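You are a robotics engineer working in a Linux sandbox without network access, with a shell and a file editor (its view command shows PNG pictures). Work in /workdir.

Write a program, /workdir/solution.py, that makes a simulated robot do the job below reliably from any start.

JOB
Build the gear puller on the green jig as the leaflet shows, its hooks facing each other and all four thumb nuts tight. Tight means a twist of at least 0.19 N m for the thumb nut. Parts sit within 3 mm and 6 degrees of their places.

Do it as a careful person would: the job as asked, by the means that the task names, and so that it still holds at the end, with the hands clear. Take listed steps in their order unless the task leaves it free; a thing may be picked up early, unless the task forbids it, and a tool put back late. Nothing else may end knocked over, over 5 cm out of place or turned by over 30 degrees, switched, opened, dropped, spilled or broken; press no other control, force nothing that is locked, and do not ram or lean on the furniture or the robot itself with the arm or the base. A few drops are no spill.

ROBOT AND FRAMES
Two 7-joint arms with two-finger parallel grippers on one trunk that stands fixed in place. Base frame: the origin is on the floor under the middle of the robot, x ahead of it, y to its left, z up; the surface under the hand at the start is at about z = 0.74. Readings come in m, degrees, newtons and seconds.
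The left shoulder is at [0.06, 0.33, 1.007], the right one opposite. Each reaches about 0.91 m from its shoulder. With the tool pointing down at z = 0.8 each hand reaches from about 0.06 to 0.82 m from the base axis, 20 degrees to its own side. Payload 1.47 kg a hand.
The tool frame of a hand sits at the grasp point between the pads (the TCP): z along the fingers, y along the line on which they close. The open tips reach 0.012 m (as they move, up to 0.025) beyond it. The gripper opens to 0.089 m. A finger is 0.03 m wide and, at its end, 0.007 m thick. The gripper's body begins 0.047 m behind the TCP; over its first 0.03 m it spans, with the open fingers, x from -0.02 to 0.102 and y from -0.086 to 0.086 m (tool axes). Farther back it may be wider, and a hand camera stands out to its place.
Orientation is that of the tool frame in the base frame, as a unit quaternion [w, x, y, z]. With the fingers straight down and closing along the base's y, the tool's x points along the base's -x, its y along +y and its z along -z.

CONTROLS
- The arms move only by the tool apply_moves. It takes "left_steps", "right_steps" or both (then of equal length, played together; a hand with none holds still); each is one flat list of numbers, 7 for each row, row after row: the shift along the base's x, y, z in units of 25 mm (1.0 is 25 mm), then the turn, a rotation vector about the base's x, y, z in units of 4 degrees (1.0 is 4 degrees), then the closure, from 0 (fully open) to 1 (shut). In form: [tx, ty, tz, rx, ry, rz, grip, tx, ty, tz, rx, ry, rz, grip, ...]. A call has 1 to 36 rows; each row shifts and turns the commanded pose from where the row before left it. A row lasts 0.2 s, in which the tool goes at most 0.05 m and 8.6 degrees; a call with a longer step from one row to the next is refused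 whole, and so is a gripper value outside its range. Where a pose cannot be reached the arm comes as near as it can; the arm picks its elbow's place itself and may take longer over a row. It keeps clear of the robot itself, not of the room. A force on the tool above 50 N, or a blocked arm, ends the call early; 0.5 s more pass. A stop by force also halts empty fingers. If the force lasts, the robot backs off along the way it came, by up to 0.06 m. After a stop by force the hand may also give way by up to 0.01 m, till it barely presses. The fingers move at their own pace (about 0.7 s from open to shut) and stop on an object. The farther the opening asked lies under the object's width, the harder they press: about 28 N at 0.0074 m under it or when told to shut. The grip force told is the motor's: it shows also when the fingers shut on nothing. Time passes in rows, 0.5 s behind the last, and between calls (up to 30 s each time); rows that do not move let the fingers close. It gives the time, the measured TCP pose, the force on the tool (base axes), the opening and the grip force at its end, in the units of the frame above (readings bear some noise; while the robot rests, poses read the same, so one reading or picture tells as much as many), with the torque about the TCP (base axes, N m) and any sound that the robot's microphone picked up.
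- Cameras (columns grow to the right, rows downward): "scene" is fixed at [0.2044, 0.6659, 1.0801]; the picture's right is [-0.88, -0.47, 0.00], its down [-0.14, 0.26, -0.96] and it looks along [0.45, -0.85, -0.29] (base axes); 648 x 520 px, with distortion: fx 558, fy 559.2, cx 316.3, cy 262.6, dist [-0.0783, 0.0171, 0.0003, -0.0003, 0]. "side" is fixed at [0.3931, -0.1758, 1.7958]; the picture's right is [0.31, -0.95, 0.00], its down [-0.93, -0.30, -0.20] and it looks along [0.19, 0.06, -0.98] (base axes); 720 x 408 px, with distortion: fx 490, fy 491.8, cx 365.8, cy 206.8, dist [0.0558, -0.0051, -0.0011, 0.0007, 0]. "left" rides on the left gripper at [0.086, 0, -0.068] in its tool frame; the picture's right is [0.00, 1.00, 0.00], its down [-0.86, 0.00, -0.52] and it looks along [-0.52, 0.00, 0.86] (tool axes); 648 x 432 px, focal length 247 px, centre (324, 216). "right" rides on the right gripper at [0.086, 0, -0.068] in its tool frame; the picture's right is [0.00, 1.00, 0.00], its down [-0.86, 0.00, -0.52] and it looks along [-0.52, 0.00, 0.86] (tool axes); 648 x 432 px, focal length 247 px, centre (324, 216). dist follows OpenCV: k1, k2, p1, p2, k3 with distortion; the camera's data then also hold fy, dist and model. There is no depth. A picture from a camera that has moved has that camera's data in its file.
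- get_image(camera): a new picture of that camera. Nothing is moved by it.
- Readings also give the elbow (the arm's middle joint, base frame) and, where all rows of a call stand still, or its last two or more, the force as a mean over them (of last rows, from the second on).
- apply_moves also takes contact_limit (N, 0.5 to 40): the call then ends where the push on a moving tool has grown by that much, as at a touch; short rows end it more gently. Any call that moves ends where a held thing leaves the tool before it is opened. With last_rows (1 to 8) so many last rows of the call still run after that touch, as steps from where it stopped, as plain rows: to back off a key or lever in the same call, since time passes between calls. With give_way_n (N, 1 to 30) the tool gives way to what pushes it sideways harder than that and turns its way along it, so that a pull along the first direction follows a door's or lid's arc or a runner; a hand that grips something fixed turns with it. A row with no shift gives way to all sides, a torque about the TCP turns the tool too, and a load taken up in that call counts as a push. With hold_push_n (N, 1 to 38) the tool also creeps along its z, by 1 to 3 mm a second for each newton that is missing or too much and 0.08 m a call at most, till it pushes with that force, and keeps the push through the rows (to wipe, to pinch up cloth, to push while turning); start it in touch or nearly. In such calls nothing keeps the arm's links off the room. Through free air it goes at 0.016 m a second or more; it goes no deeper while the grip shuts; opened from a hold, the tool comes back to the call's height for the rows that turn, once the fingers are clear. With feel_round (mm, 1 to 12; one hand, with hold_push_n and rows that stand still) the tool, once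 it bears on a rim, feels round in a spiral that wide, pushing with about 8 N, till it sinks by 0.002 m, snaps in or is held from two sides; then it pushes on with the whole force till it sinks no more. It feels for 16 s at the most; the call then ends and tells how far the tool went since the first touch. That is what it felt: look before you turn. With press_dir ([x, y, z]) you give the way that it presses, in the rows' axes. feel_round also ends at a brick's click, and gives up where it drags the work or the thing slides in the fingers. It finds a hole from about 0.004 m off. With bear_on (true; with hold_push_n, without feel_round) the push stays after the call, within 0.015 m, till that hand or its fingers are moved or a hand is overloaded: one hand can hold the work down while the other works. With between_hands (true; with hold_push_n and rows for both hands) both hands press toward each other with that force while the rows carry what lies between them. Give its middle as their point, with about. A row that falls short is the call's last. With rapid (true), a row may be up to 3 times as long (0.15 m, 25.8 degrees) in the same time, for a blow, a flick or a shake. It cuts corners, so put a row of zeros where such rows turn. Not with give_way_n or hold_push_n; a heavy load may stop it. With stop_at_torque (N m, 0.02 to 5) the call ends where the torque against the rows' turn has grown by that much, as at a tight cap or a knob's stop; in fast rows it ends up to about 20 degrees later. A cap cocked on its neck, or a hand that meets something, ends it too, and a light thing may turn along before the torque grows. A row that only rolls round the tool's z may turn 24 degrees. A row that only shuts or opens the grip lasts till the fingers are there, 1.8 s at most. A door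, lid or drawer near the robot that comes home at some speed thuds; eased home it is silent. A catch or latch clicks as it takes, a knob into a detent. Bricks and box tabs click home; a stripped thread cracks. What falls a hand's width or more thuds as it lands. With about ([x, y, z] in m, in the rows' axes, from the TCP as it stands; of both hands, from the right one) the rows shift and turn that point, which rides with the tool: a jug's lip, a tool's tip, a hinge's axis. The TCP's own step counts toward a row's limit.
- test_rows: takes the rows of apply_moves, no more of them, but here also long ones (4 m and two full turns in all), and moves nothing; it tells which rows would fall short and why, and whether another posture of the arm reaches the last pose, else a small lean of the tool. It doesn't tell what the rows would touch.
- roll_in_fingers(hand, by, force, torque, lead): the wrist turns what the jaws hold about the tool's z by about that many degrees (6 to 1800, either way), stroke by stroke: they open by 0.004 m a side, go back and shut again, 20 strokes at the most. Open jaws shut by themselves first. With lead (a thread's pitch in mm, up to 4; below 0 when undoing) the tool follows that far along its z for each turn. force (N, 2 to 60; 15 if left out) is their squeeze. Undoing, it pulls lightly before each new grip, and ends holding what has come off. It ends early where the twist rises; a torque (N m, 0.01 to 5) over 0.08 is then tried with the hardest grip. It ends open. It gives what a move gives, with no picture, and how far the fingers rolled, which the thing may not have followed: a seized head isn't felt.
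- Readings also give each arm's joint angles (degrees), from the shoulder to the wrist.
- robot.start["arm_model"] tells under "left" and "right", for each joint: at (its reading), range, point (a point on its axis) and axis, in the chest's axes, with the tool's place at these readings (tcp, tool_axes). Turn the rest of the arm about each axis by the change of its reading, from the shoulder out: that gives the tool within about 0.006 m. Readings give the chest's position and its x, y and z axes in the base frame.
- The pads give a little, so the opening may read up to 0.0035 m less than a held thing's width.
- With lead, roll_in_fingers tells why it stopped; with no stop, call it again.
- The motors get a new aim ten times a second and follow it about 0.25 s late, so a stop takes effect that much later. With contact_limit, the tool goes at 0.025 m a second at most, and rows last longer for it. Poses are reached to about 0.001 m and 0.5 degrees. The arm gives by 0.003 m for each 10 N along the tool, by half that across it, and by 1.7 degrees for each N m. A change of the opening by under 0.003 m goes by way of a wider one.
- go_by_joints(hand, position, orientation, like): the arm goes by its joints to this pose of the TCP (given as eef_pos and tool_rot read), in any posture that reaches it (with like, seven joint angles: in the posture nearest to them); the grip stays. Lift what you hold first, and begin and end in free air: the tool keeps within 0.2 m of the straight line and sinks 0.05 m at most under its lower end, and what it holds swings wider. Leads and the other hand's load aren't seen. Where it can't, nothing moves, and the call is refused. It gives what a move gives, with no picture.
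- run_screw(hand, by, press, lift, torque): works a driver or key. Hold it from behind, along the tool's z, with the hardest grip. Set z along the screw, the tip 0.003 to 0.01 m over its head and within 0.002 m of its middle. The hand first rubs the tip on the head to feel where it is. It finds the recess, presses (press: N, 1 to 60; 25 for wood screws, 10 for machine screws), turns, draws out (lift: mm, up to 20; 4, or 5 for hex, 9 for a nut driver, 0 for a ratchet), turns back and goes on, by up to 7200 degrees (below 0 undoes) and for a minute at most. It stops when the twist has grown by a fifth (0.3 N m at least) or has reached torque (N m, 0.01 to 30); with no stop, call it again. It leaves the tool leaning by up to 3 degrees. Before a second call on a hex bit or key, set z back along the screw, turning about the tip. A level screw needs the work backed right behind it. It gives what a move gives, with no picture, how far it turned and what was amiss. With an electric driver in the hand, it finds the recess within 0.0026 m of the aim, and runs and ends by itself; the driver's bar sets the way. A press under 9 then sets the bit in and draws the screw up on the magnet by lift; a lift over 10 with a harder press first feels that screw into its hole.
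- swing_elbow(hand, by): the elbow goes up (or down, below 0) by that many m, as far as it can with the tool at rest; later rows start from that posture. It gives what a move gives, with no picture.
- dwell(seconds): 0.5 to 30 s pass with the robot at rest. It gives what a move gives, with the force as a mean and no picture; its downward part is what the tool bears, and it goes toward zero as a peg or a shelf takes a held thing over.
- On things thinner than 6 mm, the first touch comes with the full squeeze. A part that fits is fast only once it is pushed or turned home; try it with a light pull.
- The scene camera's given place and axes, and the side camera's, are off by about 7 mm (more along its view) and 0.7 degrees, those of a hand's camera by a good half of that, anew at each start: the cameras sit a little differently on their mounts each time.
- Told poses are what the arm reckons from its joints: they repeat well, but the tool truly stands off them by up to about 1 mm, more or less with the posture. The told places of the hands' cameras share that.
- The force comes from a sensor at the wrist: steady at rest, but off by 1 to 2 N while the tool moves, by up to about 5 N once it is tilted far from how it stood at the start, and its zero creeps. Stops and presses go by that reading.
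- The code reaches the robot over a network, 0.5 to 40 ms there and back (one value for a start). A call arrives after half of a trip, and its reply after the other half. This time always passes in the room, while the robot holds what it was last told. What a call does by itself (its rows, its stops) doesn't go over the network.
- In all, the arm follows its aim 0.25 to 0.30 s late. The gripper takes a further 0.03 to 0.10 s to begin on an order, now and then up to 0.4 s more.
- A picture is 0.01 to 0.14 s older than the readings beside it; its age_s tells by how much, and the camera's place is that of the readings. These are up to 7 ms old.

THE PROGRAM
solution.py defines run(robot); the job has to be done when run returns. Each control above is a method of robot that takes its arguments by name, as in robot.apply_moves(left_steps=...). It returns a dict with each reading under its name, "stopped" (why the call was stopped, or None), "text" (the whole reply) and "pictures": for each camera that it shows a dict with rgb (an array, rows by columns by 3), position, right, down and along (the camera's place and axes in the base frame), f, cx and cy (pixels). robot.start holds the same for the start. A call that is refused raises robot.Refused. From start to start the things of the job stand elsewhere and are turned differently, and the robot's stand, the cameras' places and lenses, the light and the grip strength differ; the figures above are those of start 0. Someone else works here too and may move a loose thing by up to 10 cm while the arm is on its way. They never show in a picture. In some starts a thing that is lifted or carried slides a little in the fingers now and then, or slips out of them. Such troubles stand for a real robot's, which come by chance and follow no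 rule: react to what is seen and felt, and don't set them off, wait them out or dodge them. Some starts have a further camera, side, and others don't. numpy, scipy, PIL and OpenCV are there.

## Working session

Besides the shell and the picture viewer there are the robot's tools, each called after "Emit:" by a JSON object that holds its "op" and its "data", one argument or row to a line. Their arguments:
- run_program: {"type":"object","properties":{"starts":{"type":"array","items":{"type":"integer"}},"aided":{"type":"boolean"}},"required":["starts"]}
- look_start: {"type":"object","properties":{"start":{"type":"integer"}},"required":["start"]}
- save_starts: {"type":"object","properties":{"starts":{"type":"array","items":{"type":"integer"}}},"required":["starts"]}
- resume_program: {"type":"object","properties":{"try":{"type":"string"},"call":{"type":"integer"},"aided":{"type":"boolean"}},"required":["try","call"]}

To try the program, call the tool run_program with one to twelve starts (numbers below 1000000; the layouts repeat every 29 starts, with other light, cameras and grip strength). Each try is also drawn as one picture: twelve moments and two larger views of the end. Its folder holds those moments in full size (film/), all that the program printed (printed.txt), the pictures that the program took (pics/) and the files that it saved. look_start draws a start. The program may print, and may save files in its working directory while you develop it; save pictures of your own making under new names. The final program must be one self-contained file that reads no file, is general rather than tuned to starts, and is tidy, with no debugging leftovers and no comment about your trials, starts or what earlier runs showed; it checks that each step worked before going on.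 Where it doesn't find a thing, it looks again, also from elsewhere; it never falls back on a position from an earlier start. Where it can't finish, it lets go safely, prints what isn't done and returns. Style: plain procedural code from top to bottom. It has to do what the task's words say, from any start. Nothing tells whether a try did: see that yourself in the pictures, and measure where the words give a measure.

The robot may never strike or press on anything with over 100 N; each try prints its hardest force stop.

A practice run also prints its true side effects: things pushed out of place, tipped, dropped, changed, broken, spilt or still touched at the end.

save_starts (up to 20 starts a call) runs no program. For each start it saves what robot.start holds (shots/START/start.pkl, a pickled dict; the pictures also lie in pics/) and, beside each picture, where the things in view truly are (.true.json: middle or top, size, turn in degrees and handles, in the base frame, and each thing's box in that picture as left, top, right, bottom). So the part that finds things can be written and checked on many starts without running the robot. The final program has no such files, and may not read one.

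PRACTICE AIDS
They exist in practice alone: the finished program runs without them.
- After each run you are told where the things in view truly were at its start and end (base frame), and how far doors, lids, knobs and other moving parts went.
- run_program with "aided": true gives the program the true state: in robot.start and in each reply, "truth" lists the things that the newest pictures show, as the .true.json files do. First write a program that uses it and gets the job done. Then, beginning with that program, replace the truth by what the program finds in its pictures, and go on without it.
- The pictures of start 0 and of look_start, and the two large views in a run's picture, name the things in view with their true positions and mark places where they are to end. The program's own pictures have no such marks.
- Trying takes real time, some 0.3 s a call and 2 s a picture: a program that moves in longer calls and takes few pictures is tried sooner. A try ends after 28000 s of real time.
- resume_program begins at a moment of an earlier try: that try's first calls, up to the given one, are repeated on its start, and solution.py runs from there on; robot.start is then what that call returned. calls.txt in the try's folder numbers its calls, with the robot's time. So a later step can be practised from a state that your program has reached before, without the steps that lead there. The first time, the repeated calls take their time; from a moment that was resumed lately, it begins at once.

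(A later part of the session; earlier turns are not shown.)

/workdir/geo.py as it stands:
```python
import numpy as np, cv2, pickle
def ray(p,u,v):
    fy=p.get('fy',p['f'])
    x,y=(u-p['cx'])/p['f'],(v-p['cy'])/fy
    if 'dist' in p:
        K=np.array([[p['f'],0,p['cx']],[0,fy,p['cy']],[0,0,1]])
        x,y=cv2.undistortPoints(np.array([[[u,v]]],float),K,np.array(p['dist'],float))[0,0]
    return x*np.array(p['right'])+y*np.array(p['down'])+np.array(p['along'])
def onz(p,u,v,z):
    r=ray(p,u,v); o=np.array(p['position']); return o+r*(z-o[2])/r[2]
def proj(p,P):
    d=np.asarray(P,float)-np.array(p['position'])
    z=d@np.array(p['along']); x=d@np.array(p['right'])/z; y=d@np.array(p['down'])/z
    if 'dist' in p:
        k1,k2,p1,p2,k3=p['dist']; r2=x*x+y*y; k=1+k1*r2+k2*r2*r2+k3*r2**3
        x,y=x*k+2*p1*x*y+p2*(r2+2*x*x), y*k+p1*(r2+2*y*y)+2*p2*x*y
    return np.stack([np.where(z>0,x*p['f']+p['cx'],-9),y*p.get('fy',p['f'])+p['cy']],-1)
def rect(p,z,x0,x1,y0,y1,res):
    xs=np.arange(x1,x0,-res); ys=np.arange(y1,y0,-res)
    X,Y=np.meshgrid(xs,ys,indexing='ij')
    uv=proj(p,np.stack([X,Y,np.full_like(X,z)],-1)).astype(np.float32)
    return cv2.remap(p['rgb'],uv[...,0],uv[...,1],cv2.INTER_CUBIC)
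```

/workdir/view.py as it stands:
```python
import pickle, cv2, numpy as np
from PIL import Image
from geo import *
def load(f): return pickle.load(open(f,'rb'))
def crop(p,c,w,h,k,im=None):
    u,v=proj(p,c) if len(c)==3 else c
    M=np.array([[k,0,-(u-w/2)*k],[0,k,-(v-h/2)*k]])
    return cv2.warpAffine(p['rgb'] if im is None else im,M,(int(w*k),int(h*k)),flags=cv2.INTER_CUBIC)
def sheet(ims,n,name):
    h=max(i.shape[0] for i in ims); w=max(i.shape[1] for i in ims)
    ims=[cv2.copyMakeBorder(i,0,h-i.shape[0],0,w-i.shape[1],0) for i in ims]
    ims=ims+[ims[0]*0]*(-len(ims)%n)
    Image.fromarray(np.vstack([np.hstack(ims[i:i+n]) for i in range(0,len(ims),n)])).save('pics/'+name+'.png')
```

```bash
cd /workdir
python3 -c "
from view import *
import glob
from scipy.spatial.transform import Rotation as Rot
Ms=[]
for f in glob.glob('runs/005*/*.pkl'):
    p=load(f); C=np.column_stack([p['right'],p['down'],p['along']])
    Ms.append(np.r_[p['R'].T@(p['position']-p['tcp']),(p['R'].T@C).T.ravel()])
print(np.mean(Ms,0).round(5),np.std(Ms,0).round(5))
ims=[]
for n in ('jig9','jig7'):
    p=load('runs/004_start0/%s.pkl'%n)
    im=rect(p,0.752,0.48,0.68,-0.26,-0.06,0.00022)
    for k in range(0,21):
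        c=int(k*0.01/0.00022); im[c,::4]=255; im[::4,c]=255
    ims.append(im)
sheet(ims,2,'m')
"
```

```text
[ 8.6610e-02  0.0000e+00 -6.7620e-02 -7.0000e-05  1.0000e+00 -4.8000e-04
 -8.5586e-01 -3.1000e-04 -5.1720e-01 -5.1720e-01  3.8000e-04  8.5587e-01] [6.50e-04 6.90e-04 3.00e-04 1.24e-03 3.00e-05 1.13e-03 5.70e-04 1.23e-03
 9.40e-04 9.40e-04 1.15e-03 5.70e-04]
```

View /workdir/pics/m.png

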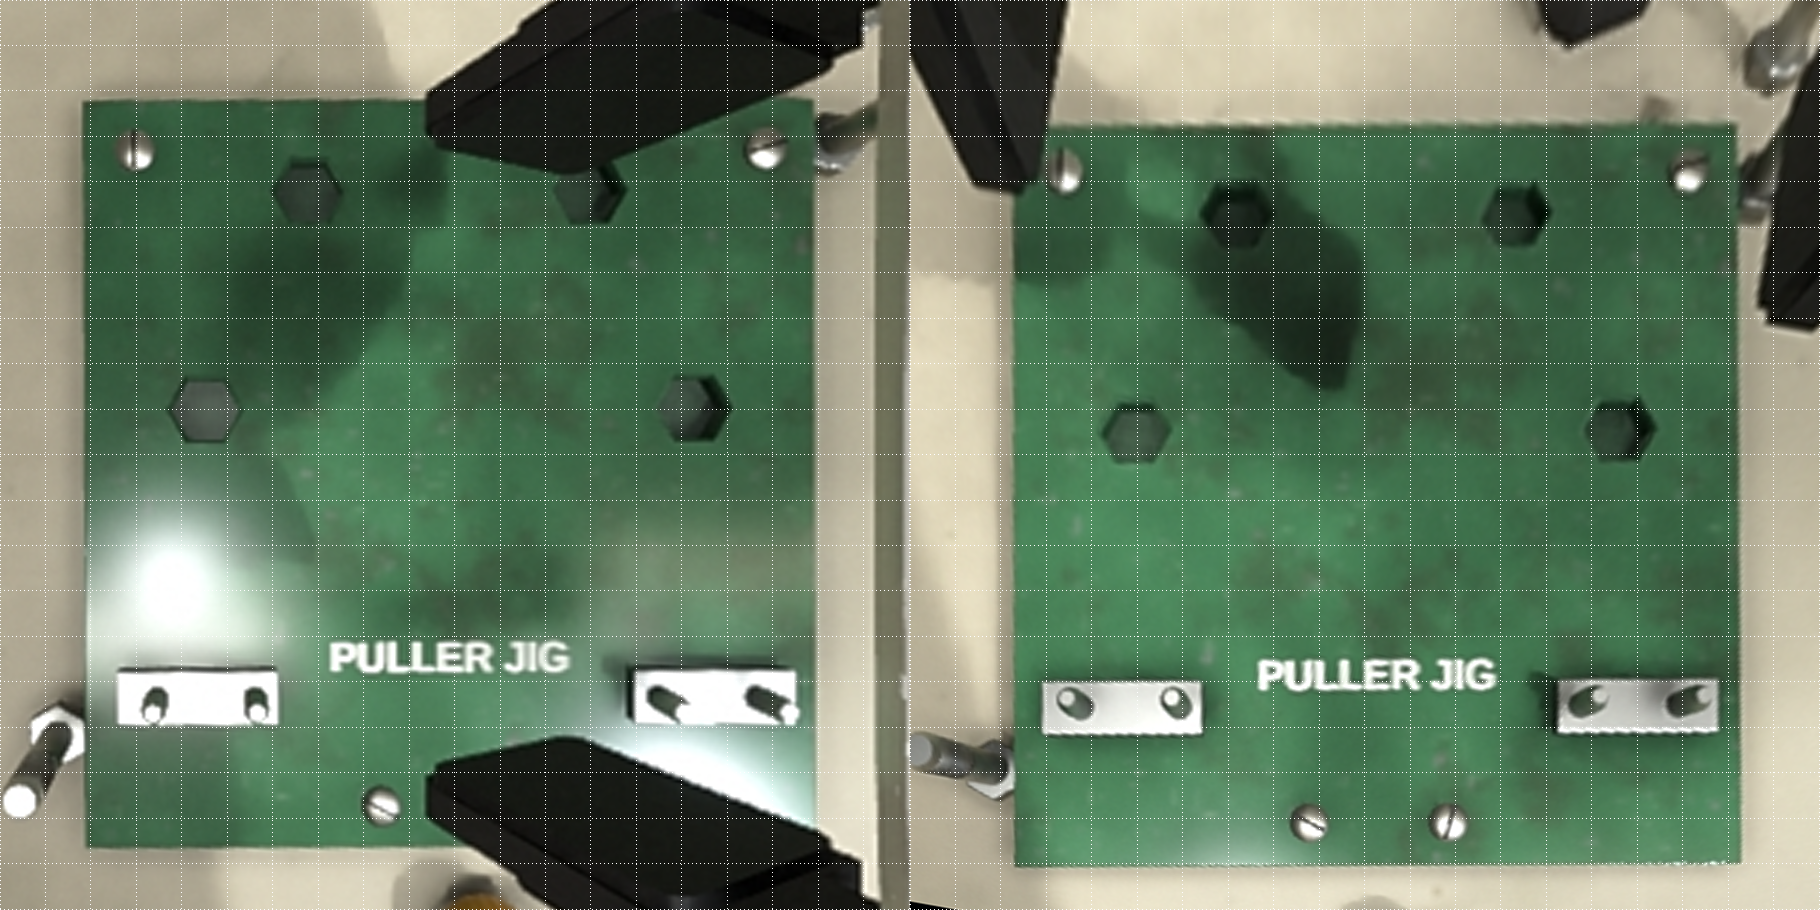

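```bash
cd /workdir; python3 -c "
from view import *
import glob
from scipy.spatial.transform import Rotation as Rot
np.set_printoptions(precision=2,suppress=True,linewidth=150)
C0=np.array([[0,1,0],[-.85587,0,-.5172],[-.5172,0,.85587]]).T
for s in (0,1):
 for h in ('left','right'):
  for n in ('sv_%s0','sv_%s2','sv_%s4','jg_%s0','jg_%s1','jg_%s2','jg_%s3'):
    p=load('runs/005_start%d/'%s+n%h+'.pkl'); C=np.column_stack([p['right'],p['down'],p['along']])
    print(s,n%h,p['R'].T@(p['position']-p['tcp'])*1000,Rot.from_matrix(p['R'].T@C@C0.T).as_rotvec(degrees=True), (p['position']-C@C0.T@[.0862,0,-.0676]-p['tcp'])*1000)
"
```

```text
0 sv_left0 [ 86.67  -0.23 -67.33] [-0.1  -0.1  -0.04] [0.37 0.05 0.02]
0 sv_left2 [ 86.8   -0.87 -67.39] [-0.13 -0.07 -0.01] [0.51 0.7  0.1 ]
0 sv_left4 [ 86.65  -0.41 -67.52] [-0.15 -0.02 -0.07] [0.41 0.13 0.12]
0 jg_left0 [ 86.6   0.7 -67.1] [0.13 0.05 0.07] [-0.47  0.42 -0.59]
0 jg_left1 [ 86.14  -0.1  -67.29] [-0.06  0.12  0.05] [ 0.1  -0.08 -0.49]
0 jg_left2 [ 86.7   -0.81 -67.45] [-0.15 -0.11  0.03] [0.36 0.69 0.01]
0 jg_left3 [ 86.91   0.24 -67.6 ] [ 0.08 -0.1   0.02] [0.1  0.6  0.15]
0 sv_right0 [ 86.95  -1.24 -67.76] [-0.12 -0.08  0.01] [0.49 1.12 0.5 ]
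0 sv_right2 [ 87.03  -1.13 -67.63] [-0.08 -0.05 -0.08] [0.66 0.92 0.38]
0 sv_right4 [ 86.83  -1.24 -67.93] [-0.05 -0.05  0.02] [0.38 1.21 0.59]
0 jg_right0 [ 85.51   0.63 -67.84] [-0.08  0.11 -0.02] [-0.42  0.84  0.06]
0 jg_right1 [ 86.32  -0.98 -67.82] [-0.07 -0.1   0.02] [0.43 0.82 0.36]
0 jg_right2 [ 87.76  -0.52 -67.79] [ 0.08 -0.1  -0.03] [0.16 1.54 0.33]
0 jg_right3 [ 86.93   1.31 -67.88] [0.2  0.   0.05] [-0.19  1.23  0.27]
1 sv_left0 [ 86.67  -0.61 -67.33] [-0.08  0.03 -0.01] [ 0.58  0.51 -0.1 ]
1 sv_left2 [ 86.68  -0.78 -67.07] [-0.09 -0.02 -0.02] [ 0.6   0.65 -0.29]
1 sv_left4 [ 86.84  -0.44 -67.25] [-0.1  -0.05 -0.01] [ 0.64  0.31 -0.04]
1 jg_left0 [ 86.35   0.48 -67.43] [0.03 0.04 0.03] [-0.27  0.36 -0.22]
1 jg_left1 [ 85.95  -0.68 -67.93] [-0.05  0.12 -0.07] [0.49 0.2  0.16]
1 jg_left2 [ 86.74  -0.68 -67.5 ] [-0.17  0.09 -0.07] [ 0.57  0.49 -0.24]
1 jg_left3 [ 87.12   0.6  -67.18] [-0.09 -0.12 -0.05] [ 0.62  0.91 -0.24]
1 sv_right0 [ 86.89  -1.42 -67.89] [-0.06  0.03 -0.06] [0.58 1.27 0.5 ]
1 sv_right2 [ 86.94  -1.23 -67.95] [-0.12  0.15  0.01] [0.81 1.11 0.45]
1 sv_right4 [ 86.61  -0.81 -67.69] [ 0.02  0.08 -0.03] [0.48 0.79 0.16]
1 jg_right0 [ 85.13  -0.16 -67.83] [ 0.09  0.07 -0.  ] [0.49 0.89 0.13]
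1 jg_right1 [ 86.75  -1.42 -67.57] [-0.06 -0.03  0.01] [0.82 1.2  0.01]
1 jg_right2 [ 88.21  -0.02 -67.73] [-0.05  0.   -0.02] [0.54 1.94 0.12]
1 jg_right3 [ 86.83   1.03 -67.77] [ 0.   -0.03 -0.01] [-0.32  1.15  0.21]
```

```bash
mkdir -p /workdir/src; cd /workdir; cat > src/a_geometry.py <<'E'
import cv2
import numpy as np
from scipy.ndimage import map_coordinates
from scipy.spatial import ConvexHull
from scipy.spatial.transform import Rotation

MM = 0.001
UP = np.array([0.0, 0.0, 1.0])


# ---------------------------------------------------------------- poses (4 x 4 matrices)

def pose(at=(0, 0, 0), turn=(0, 0, 0)):
    """A pose from a place and a rotation vector in degrees."""
    out = np.eye(4)
    out[:3, :3] = cv2.Rodrigues(np.radians(np.array(turn, float)))[0]
    out[:3, 3] = at
    return out


def flat(x, y, z, yaw=0.0):
    return pose((x, y, z), (0, 0, yaw))


def inverse(frame):
    out = np.eye(4)
    out[:3, :3] = frame[:3, :3].T
    out[:3, 3] = -frame[:3, :3].T @ frame[:3, 3]
    return out


def apply(frame, points):
    return np.asarray(points) @ frame[:3, :3].T + frame[:3, 3]


def shifted(frame, by):
    out = frame.copy()
    out[:3, 3] += by
    return out


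def turn_between(start, end):
    """The rotation vector (degrees, outer axes) that turns one pose into another."""
    return Rotation.from_matrix(end[:3, :3] @ start[:3, :3].T).as_rotvec(degrees=True)


def azimuth(vector):
    return np.degrees(np.arctan2(vector[1], vector[0]))


def wrapped(angle, period=360):
    return (angle + period / 2) % period - period / 2


def length(vector):
    return np.linalg.norm(vector)


def unit(vector):
    return vector / np.linalg.norm(vector, axis=-1, keepdims=True)


# ---------------------------------------------------------------- shapes, given in mm

def arc(radius, x=0.0, y=0.0, count=24, start=0.0, span=None):
    steps = np.arange(count) * (360 / count if span is None else span / (count - 1))
    angles = np.radians(start + steps)
    return np.column_stack([x + radius * np.cos(angles), y + radius * np.sin(angles)])


def oblong(x0, x1, y0, y1):
    return np.array([[x0, y0], [x1, y0], [x1, y1], [x0, y1]], float)


def at_height(outline, z):
    return np.column_stack([outline, np.full(len(outline), z)])


def prism(outline, z0, z1):
    return np.vstack([at_height(outline, z0), at_height(outline, z1)])


def make_shape(pieces, holes=(), spacing=1.5):
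    """Convex pieces and the rims of holes, as solids and as points along their edges.

    Each edge point has its direction and the normals of the two faces that meet there.
    """
    edges, solids = [], []
    for number, piece in enumerate(pieces):
        hull = ConvexHull(piece)
        solids.append(np.unique(hull.equations.round(5), axis=0))
        for face, (corners, beside) in enumerate(zip(hull.simplices, hull.neighbors)):
            for k, other in enumerate(beside):
                first, second = hull.equations[face, :3], hull.equations[other, :3]
                if other > face and first @ second < 0.9999:
                    edges.append((piece[corners[k - 1]], piece[corners[k - 2]], first, second, number))
    for outline, z, normal in holes:
        rim = at_height(outline, z)
        for a, b in zip(rim, np.roll(rim, -1, axis=0)):
            edges.append((a, b, normal * UP, unit(np.cross(UP, b - a)), -1))
    rows = []
    for a, b, first, second, number in edges:
        count = max(1, round(length(b - a) / spacing))
        for share in (np.arange(count) + 0.5) / count:
            rows.append([*(a + share * (b - a)), *unit(b - a), *first, *second, length(b - a) / count, number])
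    rows = np.array(rows)
    for number, solid in enumerate(solids):
        covered = (rows[:, :3] @ solid[:, :3].T + solid[:, 3]).max(axis=1) < 0.1
        rows = rows[~covered | (rows[:, 13] == number) | (rows[:, 13] < 0)]
    return {"points": rows[:, :3] * MM, "along": rows[:, 3:6], "first": rows[:, 6:9], "second": rows[:, 9:12],
            "weight": rows[:, 12] / spacing, "solids": [solid * [1, 1, 1, MM] for solid in solids],
            "corners": np.vstack(pieces) * MM}
E
cat > src/c_fit.py <<'E'


# ---------------------------------------------------------------- fitting shapes to the edges in pictures

def to_pixels(picture, points):
    """Pixels of points that are given in the camera's frame."""
    return points[..., :2] / np.maximum(points[..., 2:], MM) * picture["f"] + picture["centre"]


def hidden(points, eye, solids, margin):
    """Which points have one of the solids, grown by the margin, between them and the eye."""
    out = np.zeros(len(points), bool)
    for solid in solids:
        room = margin - points @ solid[:, :3].T - solid[:, 3]
        rate = (eye - points) @ solid[:, :3].T
        share = room / np.where(np.abs(rate) < 1e-9, 1e-9, rate)
        enter = np.where(rate <= -1e-9, share, 0).max(axis=1, initial=0)
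        leave = np.where(rate > -1e-9, share, 1).min(axis=1, initial=1)
        out |= enter < leave
    return out


def visible_edges(picture, shape, frame, blockers):
    """The edge points that show when the shape has this pose in the camera's frame."""
    eye = inverse(frame)[:3, 3]
    sight = unit(eye - shape["points"])
    first, second = (sight * shape["first"]).sum(axis=1), (sight * shape["second"]).sum(axis=1)
    sharp = (shape["first"] * shape["second"]).sum(axis=1) < 0.6
    outline = first * second < 0
    shown = np.flatnonzero(outline | (sharp & (first > 0) & (second > 0)))
    shown = shown[~hidden(shape["points"][shown], eye, shape["solids"], -0.3 * MM)]
    seen = apply(frame, shape["points"][shown])
    pixels = to_pixels(picture, seen)
    keep = ((pixels > 3) & (pixels < np.array(picture["rgb"].shape[1::-1]) - 4)).all(axis=1)
    for other, place in blockers:
        back = inverse(place)
        keep[keep] = ~hidden(apply(back, seen[keep]), back[:3, 3], other["solids"], 0.8 * MM)
    return shown[keep]


def find_edges(picture, shape, frame, shown, span):
    """Looks across each shown edge point for steps in colour, up to span pixels off."""
    points = shape["points"][shown]
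    pixels = to_pixels(picture, apply(frame, points))
    run = to_pixels(picture, apply(frame, points + MM * shape["along"][shown])) - pixels
    along = unit(run + 1e-9)
    across = along[:, ::-1] * [1, -1]
    offsets = np.arange(-span - 1.5, span + 1.6, 0.5)
    grid = pixels[:, None] + offsets[:, None] * across[:, None]
    colour = sum(cv2.remap(picture["smooth"], (grid + side * along[:, None]).astype(np.float32), None,
                           cv2.INTER_CUBIC, borderMode=cv2.BORDER_REPLICATE) for side in (-0.8, 0, 0.8)) / 3
    step = np.linalg.norm(colour[:, 2:] - colour[:, :-2], axis=2)
    left, middle, right = step[:, :-2], step[:, 1:-1], step[:, 2:]
    peak = (middle > left) & (middle >= right)
    where = offsets[2:-2] + 0.25 * (right - left) / np.maximum(2 * middle - left - right, 1e-6)
    contrast = middle / (colour[:, 2:-2].mean(axis=2) + 40)
    strength = np.where(peak, contrast ** 2 / (contrast ** 2 + 0.1 ** 2), 0)
    weight = shape["weight"][shown] * np.minimum(np.linalg.norm(run, axis=1), 2.0)
    return pixels, across, np.where(peak, where, 0), strength, weight


def fit(terms, spread, spans=(4, 2, 1.5)):
    """Finds the values that lay shapes on their edges in pictures.

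    A term is (picture, shape, function from the values to the pose in the camera's frame, blockers).
    The values start at zero and are expected within spread. Gives the values, the share of each
    term's edges that was found, and the values' standard errors.
    """
    spread = np.array(spread, float)
    values, nudges = np.zeros(len(spread)), np.diag(spread) * 0.01
    for span in spans:
        slopes, offers, strengths, weights, owners = [], [], [], [], []
        for number, (picture, shape, frame_of, blockers) in enumerate(terms):
            frame = frame_of(values)
            shown = visible_edges(picture, shape, frame, blockers)
            if len(shown):
                pixels, across, where, strength, weight = find_edges(picture, shape, frame, shown, span)
                moved = [to_pixels(picture, apply(frame_of(values + n), shape["points"][shown])) for n in nudges]
                slopes.append(((np.array(moved) - pixels) * across).sum(axis=2).T * 100)
                offers.append(where), strengths.append(strength), weights.append(weight)
                owners.append(np.full(len(shown), number))
        if not slopes:
            return values, np.zeros(len(terms)), spread
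        slope, offer, strength, weight, owner = map(np.concatenate, (slopes, offers, strengths, weights, owners))
        change, rows = np.zeros(len(spread)), np.arange(len(slope))
        for width in np.geomspace(span * 0.6, max(0.5, span * 0.25), 5):
            support = strength * np.exp(-0.5 * ((offer - (slope @ change)[:, None]) / width) ** 2)
            best = support.argmax(axis=1)
            trust = support[rows, best] * weight
            normal = slope.T @ (slope * trust[:, None]) + np.eye(len(spread)) * 2
            change = np.linalg.solve(normal, slope.T @ (offer[rows, best] * trust) - 2 * values / spread)
        values = values + change * spread
    found = np.bincount(owner, trust, len(terms)) / np.maximum(np.bincount(owner, weight, len(terms)), 1e-6)
    return values, found, np.sqrt(2 * np.diag(np.linalg.inv(normal))) * spread
E
cat > dev1.py <<'E'
import glob, pickle
exec(open('src/a_geometry.py').read()); exec(open('src/c_fit.py').read())
from view import load, sheet
np.set_printoptions(precision=2,suppress=True,linewidth=170)
MOUNT=pose((0.0862,0,-0.0676)); MOUNT[:3,:3]=np.array([[0,1,0],[-.85587,0,-.5172],[-.5172,0,.85587]]).T
def tip_z(op): return 0.012+np.sqrt(.055**2-(op/2-.009)**2)-.042
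def mkpic(f,off=0.5):
    p=load(f); cam=np.eye(4); U,_,V=np.linalg.svd(np.column_stack([p['right'],p['down'],p['along']])); cam[:3,:3]=U@V; cam[:3,3]=p['position']
    eef=np.eye(4); eef[:3,:3]=p['R']; eef[:3,3]=p['tcp']
    return dict(rgb=p['rgb'],smooth=cv2.GaussianBlur(p['rgb'].astype(np.float32),(0,0),0.6),f=p['f'],centre=np.array([p['cx'],p['cy']])-off,tool=cam@inverse(MOUNT),eef=eef,opening=p['opening'],truth=p['truth'],hand=p['hand'])
def gripper(op):
    h=op/2/MM; t=tip_z(op)/MM; P=[]
    for s in (1,-1):
        P.append(prism(oblong(-16,16,s*(h-1),s*(h+9)),t-25,t+1))
        P.append(np.vstack([at_height(oblong(-16,16,s*(h-1),s*(h+14)),t-18),at_height(oblong(-20,20,s*(h-1),s*(h+35)),t-55),at_height(oblong(-20,20,s*8,s*60),-75)]))
    P.append(prism(oblong(-38,38,-60,60),-140,-58))
    return make_shape(P,spacing=20)
def draw(pic,items,c=None,w=648,h=432,k=2):
    u,v=(324,216) if c is None else c
    M=np.array([[k,0,-(u-w/2)*k],[0,k,-(v-h/2)*k]])
    im=cv2.warpAffine(pic['rgb'],M,(int(w*k),int(h*k)),flags=cv2.INTER_CUBIC)
    for shape,frame,bl in items:
        sh=visible_edges(pic,shape,frame,bl)
        for q in to_pixels(pic,apply(frame,shape['points'][sh]))*k+M[:,2]:
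            cv2.circle(im,(int(q[0]*16),int(q[1]*16)),16,(255,0,255),-1,cv2.LINE_AA,4)
    return im
def jig_shape(X0=-82.5,X1=82.5,W=80,pa=(62.5,31),pb=(14.5,53.5),af=14,rx=-48,rw=17,rl=6,rh=4,T=12,py=11,pr=2.5,ph=12):
    P=[prism(oblong(X0,X1,-W,W),-T,0)]; H=[]
    for s in (1,-1):
        P.append(prism(oblong(rx-rl,rx+rl,s*pb[1]-rw,s*pb[1]+rw),0,rh))
        for d in (-py,py): P.append(prism(arc(pr,rx,s*pb[1]+d,12),rh,ph))
        for x,y in (pa,pb): H.append((arc(af/2/np.cos(np.pi/6),x,s*y,6,30),0,1))
    return make_shape(P,H,2.0)
def ba(pics,shape,J0,src='tool',spans=(12,8,5,3,2,1.5)):
    mount=lambda v: MOUNT@pose(v[:3],v[3:6])
    jig=lambda v: J0@flat(v[6],v[7],v[9],v[8])
    G=gripper(0.0889)
    terms=[(p,shape,lambda v,p=p: inverse(p[src]@mount(v))@jig(v),[(G,inverse(MOUNT))]) for p in pics]
    v,found,err=fit(terms,[.02]*3+[2]*3+[.05,.05,3,.00001],spans)
    return v,found,mount(v),jig(v),terms
E
python3 -c "
exec(open('dev1.py').read())
pics=[mkpic('runs/004_start0/jig%d.pkl'%i) for i in (0,1,2,4,5,6,7,8,9,10,11)]
sh=jig_shape()
for src in ('eef','tool'):
    v,found,M,J,terms=ba(pics,sh,flat(0.573,-0.16,0.752),src)
    print(src,v[:3]*1000,v[3:6],J[:3,3]*1000,v[8],found)
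sheet([draw(t[0],[(sh,t[2](v),t[3])],c,300,260,3.2) for t,c in ((terms[8],(324,215)),(terms[6],(324,200)))],2,'m')
"
```

```text
eef [-0.65  3.19  0.59] [ 0.11 -0.17  0.24] [ 575.02 -164.52  752.  ] -0.03237425830711001 [0.52 0.62 0.49 0.51 0.48 0.56 0.48 0.26 0.24 0.26 0.19]
tool [-0.39  3.65  1.03] [ 0.17 -0.22  0.06] [ 574.92 -163.9   752.  ] 0.06805734896234336 [0.49 0.61 0.52 0.52 0.54 0.56 0.43 0.32 0.23 0.24 0.17]
```

View /workdir/pics/m.png

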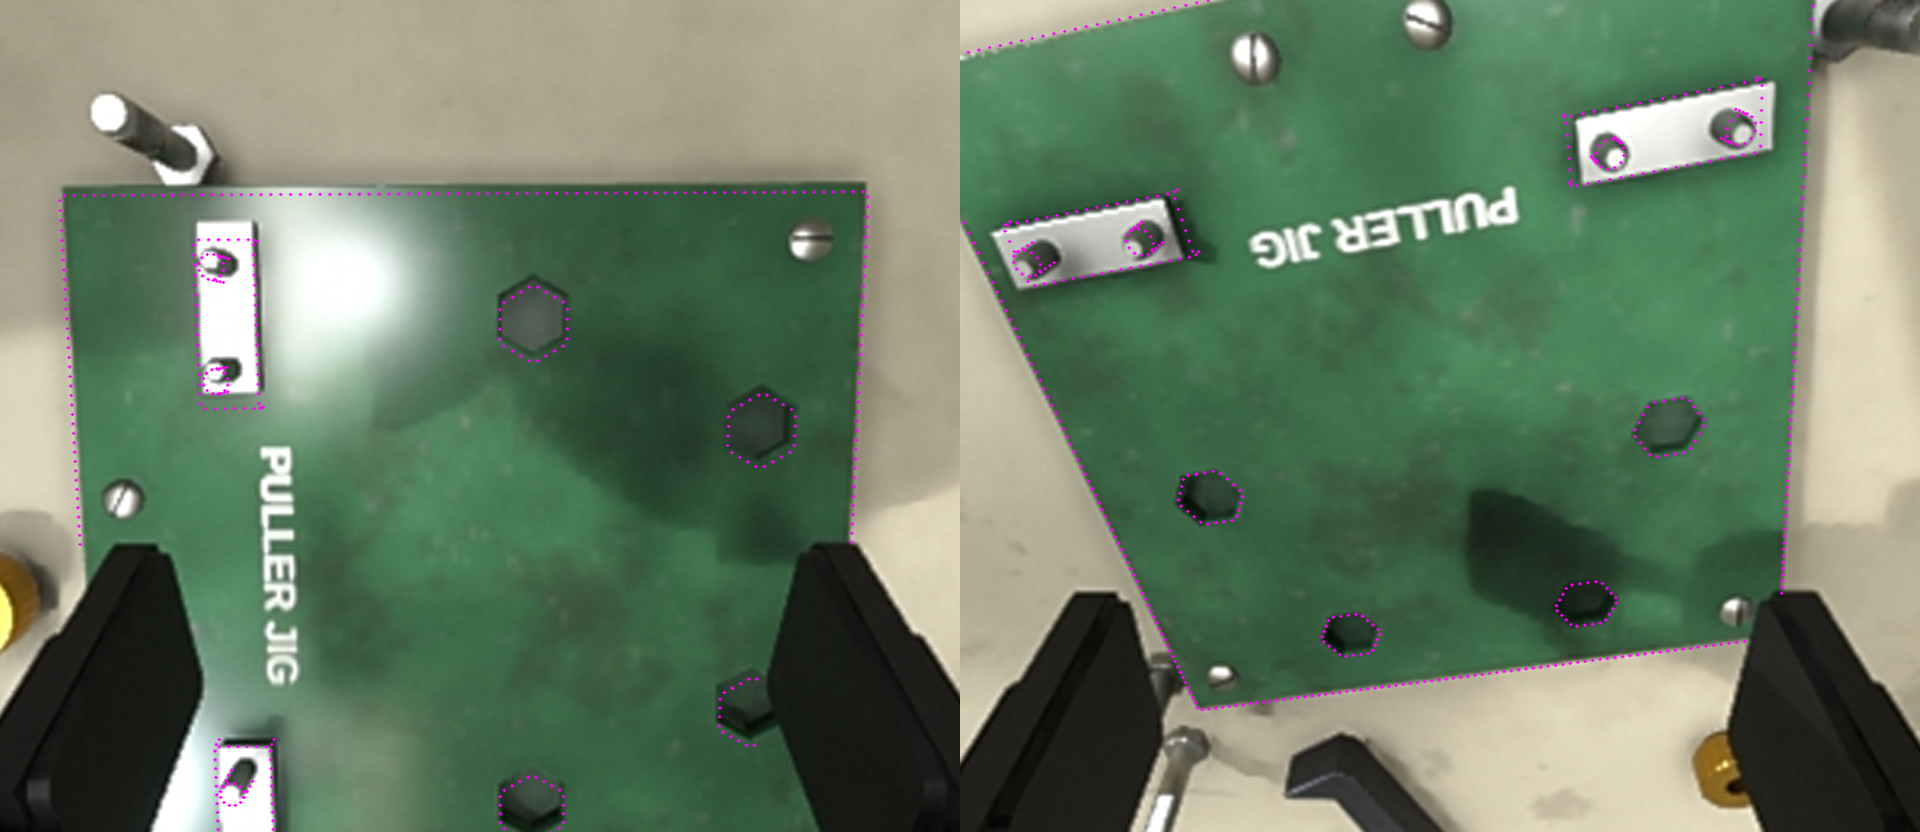

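```bash
cd /workdir; cat >> dev1.py <<'E'
from scipy.spatial import cKDTree
def fit_dims(terms,spread,maker,dims,spans=(6,4,3,2,1.5,1.5),dsig=2.0,v0=None):
    "terms: (pic, frame_of, blockers); dims dict of free dims"
    spread=np.array(spread,float); keys=list(dims); d=np.array([dims[k] for k in keys],float); n=len(spread)
    v=np.zeros(n) if v0 is None else v0.copy()
    for span in spans:
        sh=maker(**dict(zip(keys,d))); disp=[]
        for i in range(len(keys)):
            e=d.copy(); e[i]+=0.004; s2=maker(**dict(zip(keys,e)))
            dist,j=cKDTree(s2['points']).query(sh['points']); D=s2['points'][j]-sh['points']; D[dist>2e-5]=0; disp.append(D/0.004*dsig/100)
        S,O,St,W,Ow=[],[],[],[],[]
        for k,(pic,fo,bl) in enumerate(terms):
            fr=fo(v); shown=visible_edges(pic,sh,fr,bl)
            if not len(shown): continue
            px,ac,wh,st,w=find_edges(pic,sh,fr,shown,span); P=sh['points'][shown]
            cols=[]
            for nn in np.diag(spread)*0.01:
                f2=fo(v+nn); cols.append(px if np.array_equal(f2,fr) else to_pixels(pic,apply(f2,P)))
            cols+=[to_pixels(pic,apply(fr,P+D[shown])) for D in disp]
            S.append((((np.array(cols)-px)*ac).sum(2).T*100).astype(np.float32)); O.append(wh); St.append(st); W.append(w); Ow.append(np.full(len(w),k))
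        S,O,St,W,Ow=map(np.concatenate,(S,O,St,W,Ow)); ch=np.zeros(S.shape[1]); rows=np.arange(len(S))
        for width in np.geomspace(span*.6,max(.5,span*.25),5):
            su=St*np.exp(-.5*((O-(S@ch)[:,None])/width)**2); b=su.argmax(1); tr=su[rows,b]*W
            N=S.T@(S*tr[:,None])+2*np.eye(len(ch)); ch=np.linalg.solve(N,S.T@(O[rows,b]*tr)-2*np.r_[v/spread,0*d])
        v=v+ch[:n]*spread; d=d+ch[n:]*dsig
    found=np.bincount(Ow,tr,len(terms))/np.maximum(np.bincount(Ow,W,len(terms)),1e-6)
    return v,dict(zip(keys,d.round(2).tolist())),found
def jig_shape(L=82.5,W=80,ax=62.5,ay=31,bx=14.5,by=54,af=14,rx=-48,ry=56,rw=17,rl=6,rh=4,T=12,py=11,pr=2.5,ph=12,pt=2.0):
    P=[prism(oblong(-L,L,-W,W),-T,0)]; H=[]
    for s in (1,-1):
        P.append(prism(oblong(rx-rl,rx+rl,s*ry-rw,s*ry+rw),0,rh))
        for d in (-py,py): P.append(np.vstack([at_height(arc(pr,rx,s*ry+d,12),rh),at_height(arc(pt,rx,s*ry+d,12),ph)]))
        for x,y in ((ax,ay),(bx,by)): H.append((arc(af/2/np.cos(np.pi/6),x,s*y,6,30),0,1))
    return make_shape(P,H,2.0)
G0=gripper(0.0889); BL=[(G0,inverse(MOUNT))]
E
python3 -c "
exec(open('dev1.py').read())
for off in (0.5,0):
  pics=[mkpic('runs/004_start0/jig%d.pkl'%i,off) for i in (0,1,2,4,5,6,7,8,9,10,11)]
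  for src in ('eef','tool'):
    mount=lambda v: MOUNT@pose(v[:3],v[3:6])
    jig=lambda v: flat(0.575,-0.164,0.752)@flat(v[6],v[7],v[9],v[8])
    terms=[(p,lambda v,p=p: inverse(p[src]@mount(v))@jig(v),BL) for p in pics]
    v,d,found=fit_dims(terms,[.02]*3+[2]*3+[.05,.05,3,.01],jig_shape,dict(L=82.5,W=80,ax=62.5,ay=31,bx=14.5,by=54,af=14,rx=-48,ry=56,rw=17,rl=6,rh=4,T=12,py=11,pr=2.5,ph=12,pt=2.0),spans=(10,8,6,4,3,2,2,1.5,1.5))
    print(off,src,v[:3]*1000,v[3:6],jig(v)[:3,3]*1000,v[8],found,d)
sh=jig_shape(**d)
sheet([draw(t[0],[(sh,t[1](v),t[2])],c,300,200,3.2) for t,c in ((terms[8],(324,190)),(terms[3],(324,240)))],2,'m')
"
```

```text
0.5 eef [-0.1   2.85 -7.31] [ 0.02 -0.3   0.19] [ 574.9  -164.83  751.03] -0.002325397167208327 [0.65 0.66 0.77 0.55 0.61 0.73 0.76 0.71 0.72 0.67 0.35] {'L': 86.41, 'W': 84.33, 'ax': 64.86, 'ay': 32.47, 'bx': 14.69, 'by': 56.64, 'af': 14.86, 'rx': -50.27, 'ry': 58.25, 'rw': 17.98, 'rl': 5.94, 'rh': 4.51, 'T': 5.78, 'py': 13.11, 'pr': 3.26, 'ph': 14.94, 'pt': 1.59}
0.5 tool [-0.22  3.21 -7.57] [ 0.03 -0.28  0.09] [ 574.79 -164.22  751.22] 0.05378179391670913 [0.65 0.61 0.72 0.6  0.68 0.74 0.73 0.58 0.69 0.63 0.46] {'L': 86.67, 'W': 84.6, 'ax': 65.18, 'ay': 32.57, 'bx': 14.87, 'by': 56.76, 'af': 15.09, 'rx': -50.35, 'ry': 58.34, 'rw': 18.03, 'rl': 5.97, 'rh': 4.68, 'T': 7.03, 'py': 11.3, 'pr': 0.63, 'ph': 13.82, 'pt': 2.63}
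0 eef [ 0.08  3.19 -6.81] [-0.04 -0.25  0.19] [ 574.94 -164.8   751.47] -0.009269465422281395 [0.65 0.67 0.76 0.55 0.6  0.73 0.75 0.71 0.72 0.66 0.35] {'L': 85.96, 'W': 83.89, 'ax': 64.53, 'ay': 32.31, 'bx': 14.61, 'by': 56.37, 'af': 14.78, 'rx': -50.03, 'ry': 57.96, 'rw': 17.89, 'rl': 5.91, 'rh': 4.46, 'T': 5.75, 'py': 13.04, 'pr': 3.23, 'ph': 14.87, 'pt': 1.58}
0 tool [-0.06  3.52 -7.11] [-0.03 -0.22  0.09] [ 574.82 -164.19  751.63] 0.05009520855074658 [0.66 0.62 0.72 0.6  0.68 0.73 0.72 0.58 0.69 0.62 0.45] {'L': 86.25, 'W': 84.19, 'ax': 64.87, 'ay': 32.41, 'bx': 14.78, 'by': 56.49, 'af': 15.02, 'rx': -50.12, 'ry': 58.06, 'rw': 17.94, 'rl': 5.94, 'rh': 4.63, 'T': 6.83, 'py': 11.27, 'pr': 0.74, 'ph': 13.73, 'pt': 2.6}
```

View /workdir/pics/m.png

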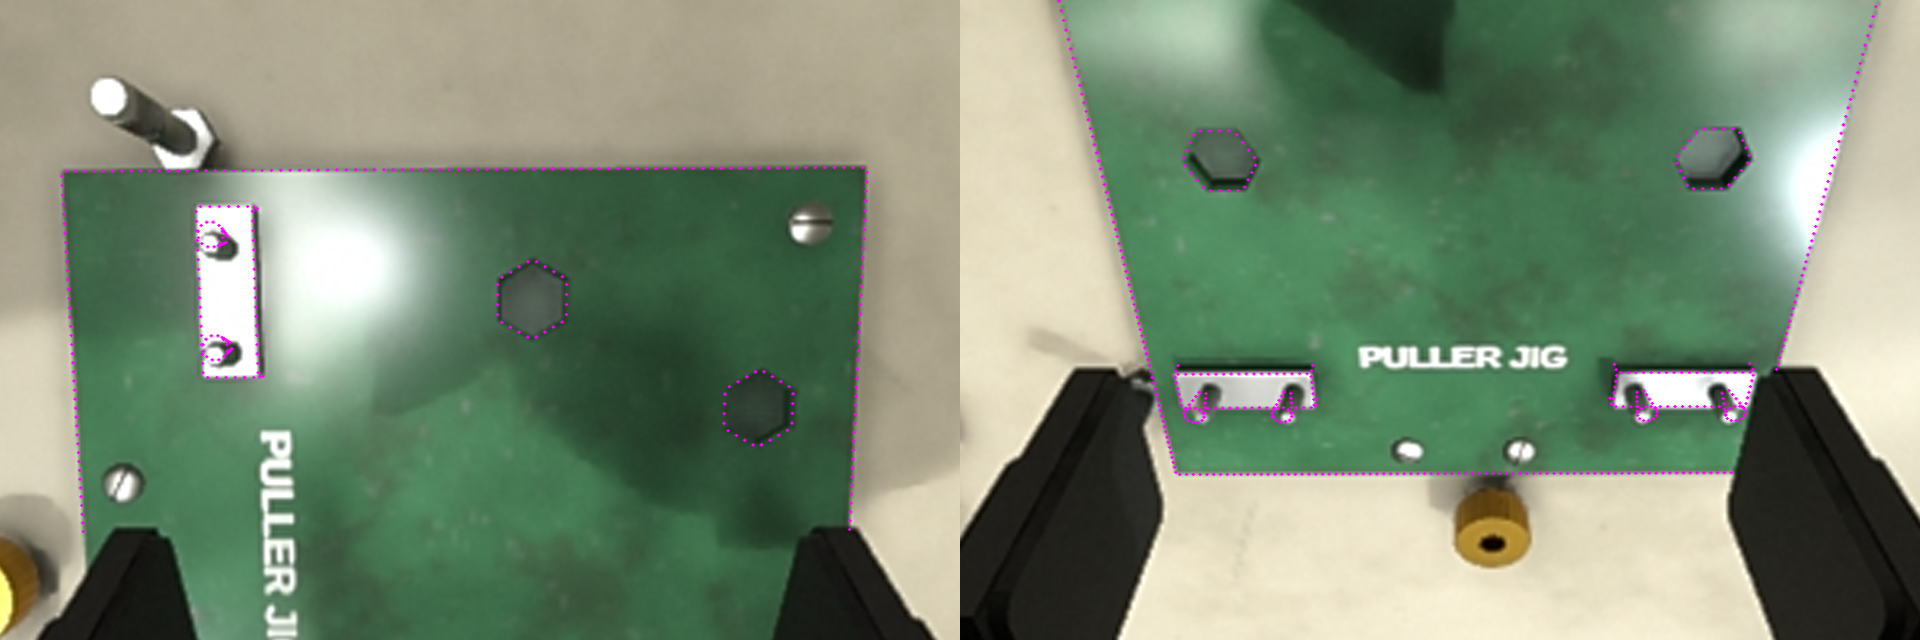

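```bash
cd /workdir; cat >> dev1.py <<'E'
JIGS={0:(.575,-.164),1:(.571,-.005),3:(.62,-.065),9:(.571,-.07),13:(.57,-.165),14:(.622,.035),16:(.573,.083),25:(.672,-.065)}
def jig2(L=85,W=83,ax=64,af=14.6,rx=-49.6,ry=57.5,rw=17.7,rl=6,rh=4,T=12,py=11,ph=14):
    return jig_shape(L,W,ax,32,ax-49.49,56,af,rx,ry,rw,rl,rh,T,py,3.0,ph,2.0)
def coarse_jig(pics):
    x0,x1,y0,y1=.4,.8,-.3,.25
    X,Y=np.meshgrid(np.arange(x0,x1,.002),np.arange(y0,y1,.002),indexing='ij'); G=0
    for p in pics:
        uv=to_pixels(p,apply(inverse(p['tool']@MOUNT),np.stack([X,Y,X*0+.752],-1))).astype(np.float32)
        im=cv2.remap(p['smooth'],uv,None,1); G=G+((im[...,1]>1.3*im[...,0]+3)&(im[...,1]>1.05*im[...,2]))
    B=cv2.blur((G>1).astype(np.float32),(83,85)); k=np.unravel_index(B.argmax(),B.shape); return X[k],Y[k]
E
python3 -c "
exec(open('dev1.py').read())
D=[]
for s in JIGS:
  c=coarse_jig([mkpic(f) for f in glob.glob('runs/005_start%d/jg_*'%s)])
  for h in ('left','right'):
    pics=[mkpic(f) for f in sorted(glob.glob('runs/005_start%d/jg_%s*'%(s,h)))]+[mkpic('runs/005_start%d/sv_%s%d.pkl'%(s,h,i)) for i in (3,4,5)]
    for src in ('eef','tool'):
      mount=lambda v: MOUNT@pose(v[:3],v[3:6])
      jig=lambda v: flat(*c,0.752)@flat(v[6],v[7],v[9],v[8])
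      terms=[(p,jig2(),lambda v,p=p: inverse(p[src]@mount(v))@jig(v),BL) for p in pics]
      sp=[.02]*3+[2]*3+[.05,.05,3,.01]
      v,found,_=fit(terms,sp,(14,10,6,4,3,2))
      v,d,found=fit_dims([(t[0],t[2],t[3]) for t in terms],sp,jig2,dict(L=85,W=83,ax=64,af=14.6,rx=-49.6,ry=57.5,rw=17.7,rl=6,rh=4,T=12,py=11,ph=14),spans=(3,2,1.5),v0=v)
      print(s,h,src,v[:3]*1000,v[3:6],jig(v)[:3,3]*1000,round(v[8],2),found[:5].mean().round(2),found[5:].mean().round(2)); D.append(list(d.values()))
print(list(d),np.median(D,0),np.std(D,0))
"
```

```text
0 left eef [-0.08 -1.6   2.38] [-0.52 -0.33  0.18] [ 574.63 -165.55  751.77] -0.03 0.57 0.55
0 left tool [ 0.62 -0.9   2.34] [-0.45 -0.51  0.17] [ 574.46 -165.53  751.85] -0.13 0.56 0.6
0 right eef [ 0.09  3.03 -7.35] [ 0.02 -0.36  0.14] [ 574.95 -165.01  751.35] -0.03 0.68 0.67
0 right tool [-0.14  3.09 -6.6 ] [-0.01 -0.3   0.09] [ 574.77 -164.06  751.51] 0.04 0.68 0.69
1 left eef [-0.76 -2.19  5.85] [0.29 0.24 0.07] [575.18 -15.58 754.13] 0.1 0.56 0.69
1 left tool [-0.71 -1.52  5.92] [0.36 0.16 0.05] [575.39 -15.18 754.04] 0.1 0.56 0.67
1 right eef [-2.39 -1.59  3.91] [-0.05 -0.66  0.3 ] [574.5  -14.26 751.34] 0.14 0.6 0.67
1 right tool [-1.96 -1.95  5.56] [-0.06 -0.74  0.17] [574.93 -13.1  749.93] 0.24 0.59 0.63
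3 left eef [-1.69  0.4   5.9 ] [-0.2   0.11 -0.13] [625.32 -64.78 751.24] 0.06 0.66 0.77
3 left tool [-1.31  1.02  5.45] [-0.19 -0.01 -0.06] [626.04 -65.15 751.77] 0.06 0.63 0.77
3 right eef [-0.4   0.28 -2.39] [0.35 0.24 0.1 ] [624.83 -64.54 751.93] -0.02 0.72 0.79
3 right tool [-0.24  0.3  -1.94] [0.29 0.18 0.17] [625.92 -64.79 752.07] -0.08 0.74 0.8
9 left eef [ 1.55 -0.37 -0.2 ] [0.13 0.2  0.29] [574.92 -64.59 751.82] -0.02 0.52 0.63
9 left tool [ 1.66 -0.99  0.72] [-0.04  0.22  0.21] [574.54 -64.3  751.  ] 0.03 0.49 0.65
9 right eef [2.45 1.78 2.76] [0.2  0.11 0.05] [574.93 -64.86 751.68] 0.07 0.63 0.68
9 right tool [1.75 2.08 2.67] [0.19 0.31 0.04] [573.8  -64.63 752.09] 0.06 0.67 0.7
13 left eef [ 0.73 -0.24  5.07] [ 0.26  0.34 -0.8 ] [ 573.85 -165.27  750.66] -0.16 0.54 0.59
13 left tool [0.86 0.5  5.66] [ 0.45  0.33 -0.76] [ 574.26 -165.87  750.  ] -0.19 0.52 0.64
13 right eef [ 2.79  0.56 -0.94] [ 0.11  0.04 -0.41] [ 574.98 -164.95  751.98] -0.08 0.53 0.63
13 right tool [ 3.08  0.45 -0.22] [ 0.07  0.01 -0.42] [ 576.08 -165.83  751.84] -0.1 0.53 0.67
14 left eef [ 2.25 -1.93 -2.67] [-0.44 -0.36  0.01] [625.43  35.35 751.16] 0.08 0.63 0.65
14 left tool [ 2.92 -2.22 -2.09] [-0.5  -0.5  -0.09] [625.4   34.7  750.26] 0.02 0.6 0.61
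14 right eef [ 2.05 -4.37  3.57] [-0.01  0.35  0.36] [624.61  35.87 751.66] 0.06 0.55 0.58
14 right tool [ 2.75 -3.79  3.51] [-0.06  0.19  0.34] [624.65  34.72 752.35] -0.11 0.51 0.59
16 left eef [-6.16  1.67  1.57] [-0.12  0.02 -0.09] [575.06  85.18 750.78] -0.13 0.67 0.61
16 left tool [-6.01  2.07  1.02] [-0.13 -0.03 -0.  ] [574.59  84.55 751.12] -0.18 0.67 0.6
16 right eef [-4.14  0.04 -2.58] [0.13 0.28 0.64] [575.47  85.11 751.94] -0.01 0.69 0.7
16 right tool [-3.99 -0.23 -1.68] [0.09 0.23 0.62] [574.84  84.06 751.46] 0.03 0.68 0.71
25 left eef [-0.27  0.59  0.06] [ 0.16 -0.56  0.19] [674.88 -64.96 751.44] -0.05 0.65 0.45
25 left tool [0.12 1.49 0.22] [ 0.24 -0.62  0.1 ] [675.36 -65.02 751.76] -0.08 0.62 0.4
25 right eef [ 1.96  1.69 -4.  ] [ 0.12 -0.22 -0.21] [674.69 -64.76 751.38] 0.04 0.73 0.5
25 right tool [ 1.85  1.59 -3.  ] [ 0.11 -0.18 -0.27] [675.7  -64.54 750.51] 0.02 0.75 0.51
['L', 'W', 'ax', 'af', 'rx', 'ry', 'rw', 'rl', 'rh', 'T', 'py', 'ph'] [ 86.03  83.97  64.55  15.19 -50.09  57.98  17.89   5.9    4.38  10.48  12.34  14.17] [0.1  0.12 0.14 0.23 0.1  0.09 0.08 0.12 0.27 2.06 0.2  0.51]
```

```bash
cd /workdir
cat >> dev1.py <<'E'
JIG=jig_shape(86,84,64.5,32,15,56,15.2,-50,58,18,6,4,12,12.3,3,14,2)
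E
python3 -c "
exec(open('dev1.py').read())
M={}
T={0:(.575,-.165),1:(.575,-.015),3:(.625,-.065),9:(.575,-.065),13:(.575,-.165),14:(.625,.035),16:(.575,.085),25:(.675,-.065)}
for s in JIGS:
  for h in ('left','right'):
    pics=[mkpic(f) for f in sorted(glob.glob('runs/005_start%d/jg_%s*'%(s,h)))]+[mkpic('runs/005_start%d/sv_%s%d.pkl'%(s,h,i)) for i in (3,4,5)]
    mount=lambda v: MOUNT@pose(v[:3],v[3:6])
    jig=lambda v: flat(*T[s],0.752)@flat(v[6],v[7],v[9],v[8])
    terms=[(p,JIG,lambda v,p=p: inverse(p['eef']@mount(v))@jig(v),BL) for p in pics]
    v,found,_=fit(terms,[.02]*3+[2]*3+[.05,.05,3,.00001],(14,10,6,4,3,2,1.5)); M[s,h]=mount(v)
    print(s,h,v[:3]*1000,v[3:6],v[6:8]*1000,round(v[8],2),found.mean().round(2))
pickle.dump(M,open('mounts.pkl','wb'))
p=mkpic('runs/004_start0/fing0.pkl')
p['rgb']=(255*(p['rgb']/255.)**0.55).astype(np.uint8)
im=draw(p,[],(520,340),260,190,6)
for u in range(400,650,20): cv2.putText(im,str(u),(int((u-390)*6),20),0,0.6,(255,0,0),1); im[::6,int((u-390)*6)]=(255,0,0)
for v in range(260,432,20): cv2.putText(im,str(v),(0,int((v-245)*6)),0,0.6,(255,0,0),1); im[int((v-245)*6),::6]=(255,0,0)
sheet([im],1,'m')
"
```

```text
0 left [ 0.18 -1.68  2.18] [-0.56 -0.4   0.19] [-0.45 -0.61] -0.08 0.52
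0 right [-0.06  3.39 -7.41] [ 0.05 -0.32  0.13] [-0.09 -0.01] -0.01 0.66
1 left [-0.43 -3.42  7.58] [0.2  0.14 0.18] [ 0.29 -0.5 ] -0.04 0.56
1 right [-2.4  -1.24  3.38] [-0.02 -0.66  0.33] [-0.58  0.73] 0.12 0.6
3 left [-1.88  0.75  5.52] [-0.18  0.16 -0.15] [0.24 0.2 ] 0.09 0.66
3 right [-0.21  0.06 -2.46] [0.29 0.2  0.07] [-0.16  0.46] -0.01 0.71
9 left [ 1.37 -0.31 -0.08] [0.13 0.24 0.27] [-0.13  0.38] -0.01 0.52
9 right [2.6  1.85 2.62] [0.2  0.07 0.05] [-0.08  0.12] 0.05 0.63
13 left [0.57 0.01 4.35] [ 0.17  0.39 -0.91] [-1.08 -0.29] -0.03 0.53
13 right [ 2.67  0.58 -0.85] [ 0.14  0.06 -0.44] [-0.19  0.05] -0.06 0.55
14 left [ 2.11 -1.4  -3.33] [-0.38 -0.3  -0.06] [0.46 0.32] 0.17 0.6
14 right [ 2.3  -4.25  3.46] [0.02 0.32 0.38] [-0.39  0.93] 0.0 0.56
16 left [-6.28  2.55  0.12] [-0.02  0.04 -0.1 ] [-0.04  0.12] -0.11 0.63
16 right [-4.08 -0.   -2.62] [0.12 0.28 0.63] [0.42 0.12] -0.02 0.66
25 left [-0.38  0.78 -0.35] [ 0.15 -0.53  0.13] [-0.13  0.05] 0.02 0.55
25 right [ 2.01  2.02 -4.59] [ 0.14 -0.24 -0.19] [-0.34  0.22] -0.0 0.62
```

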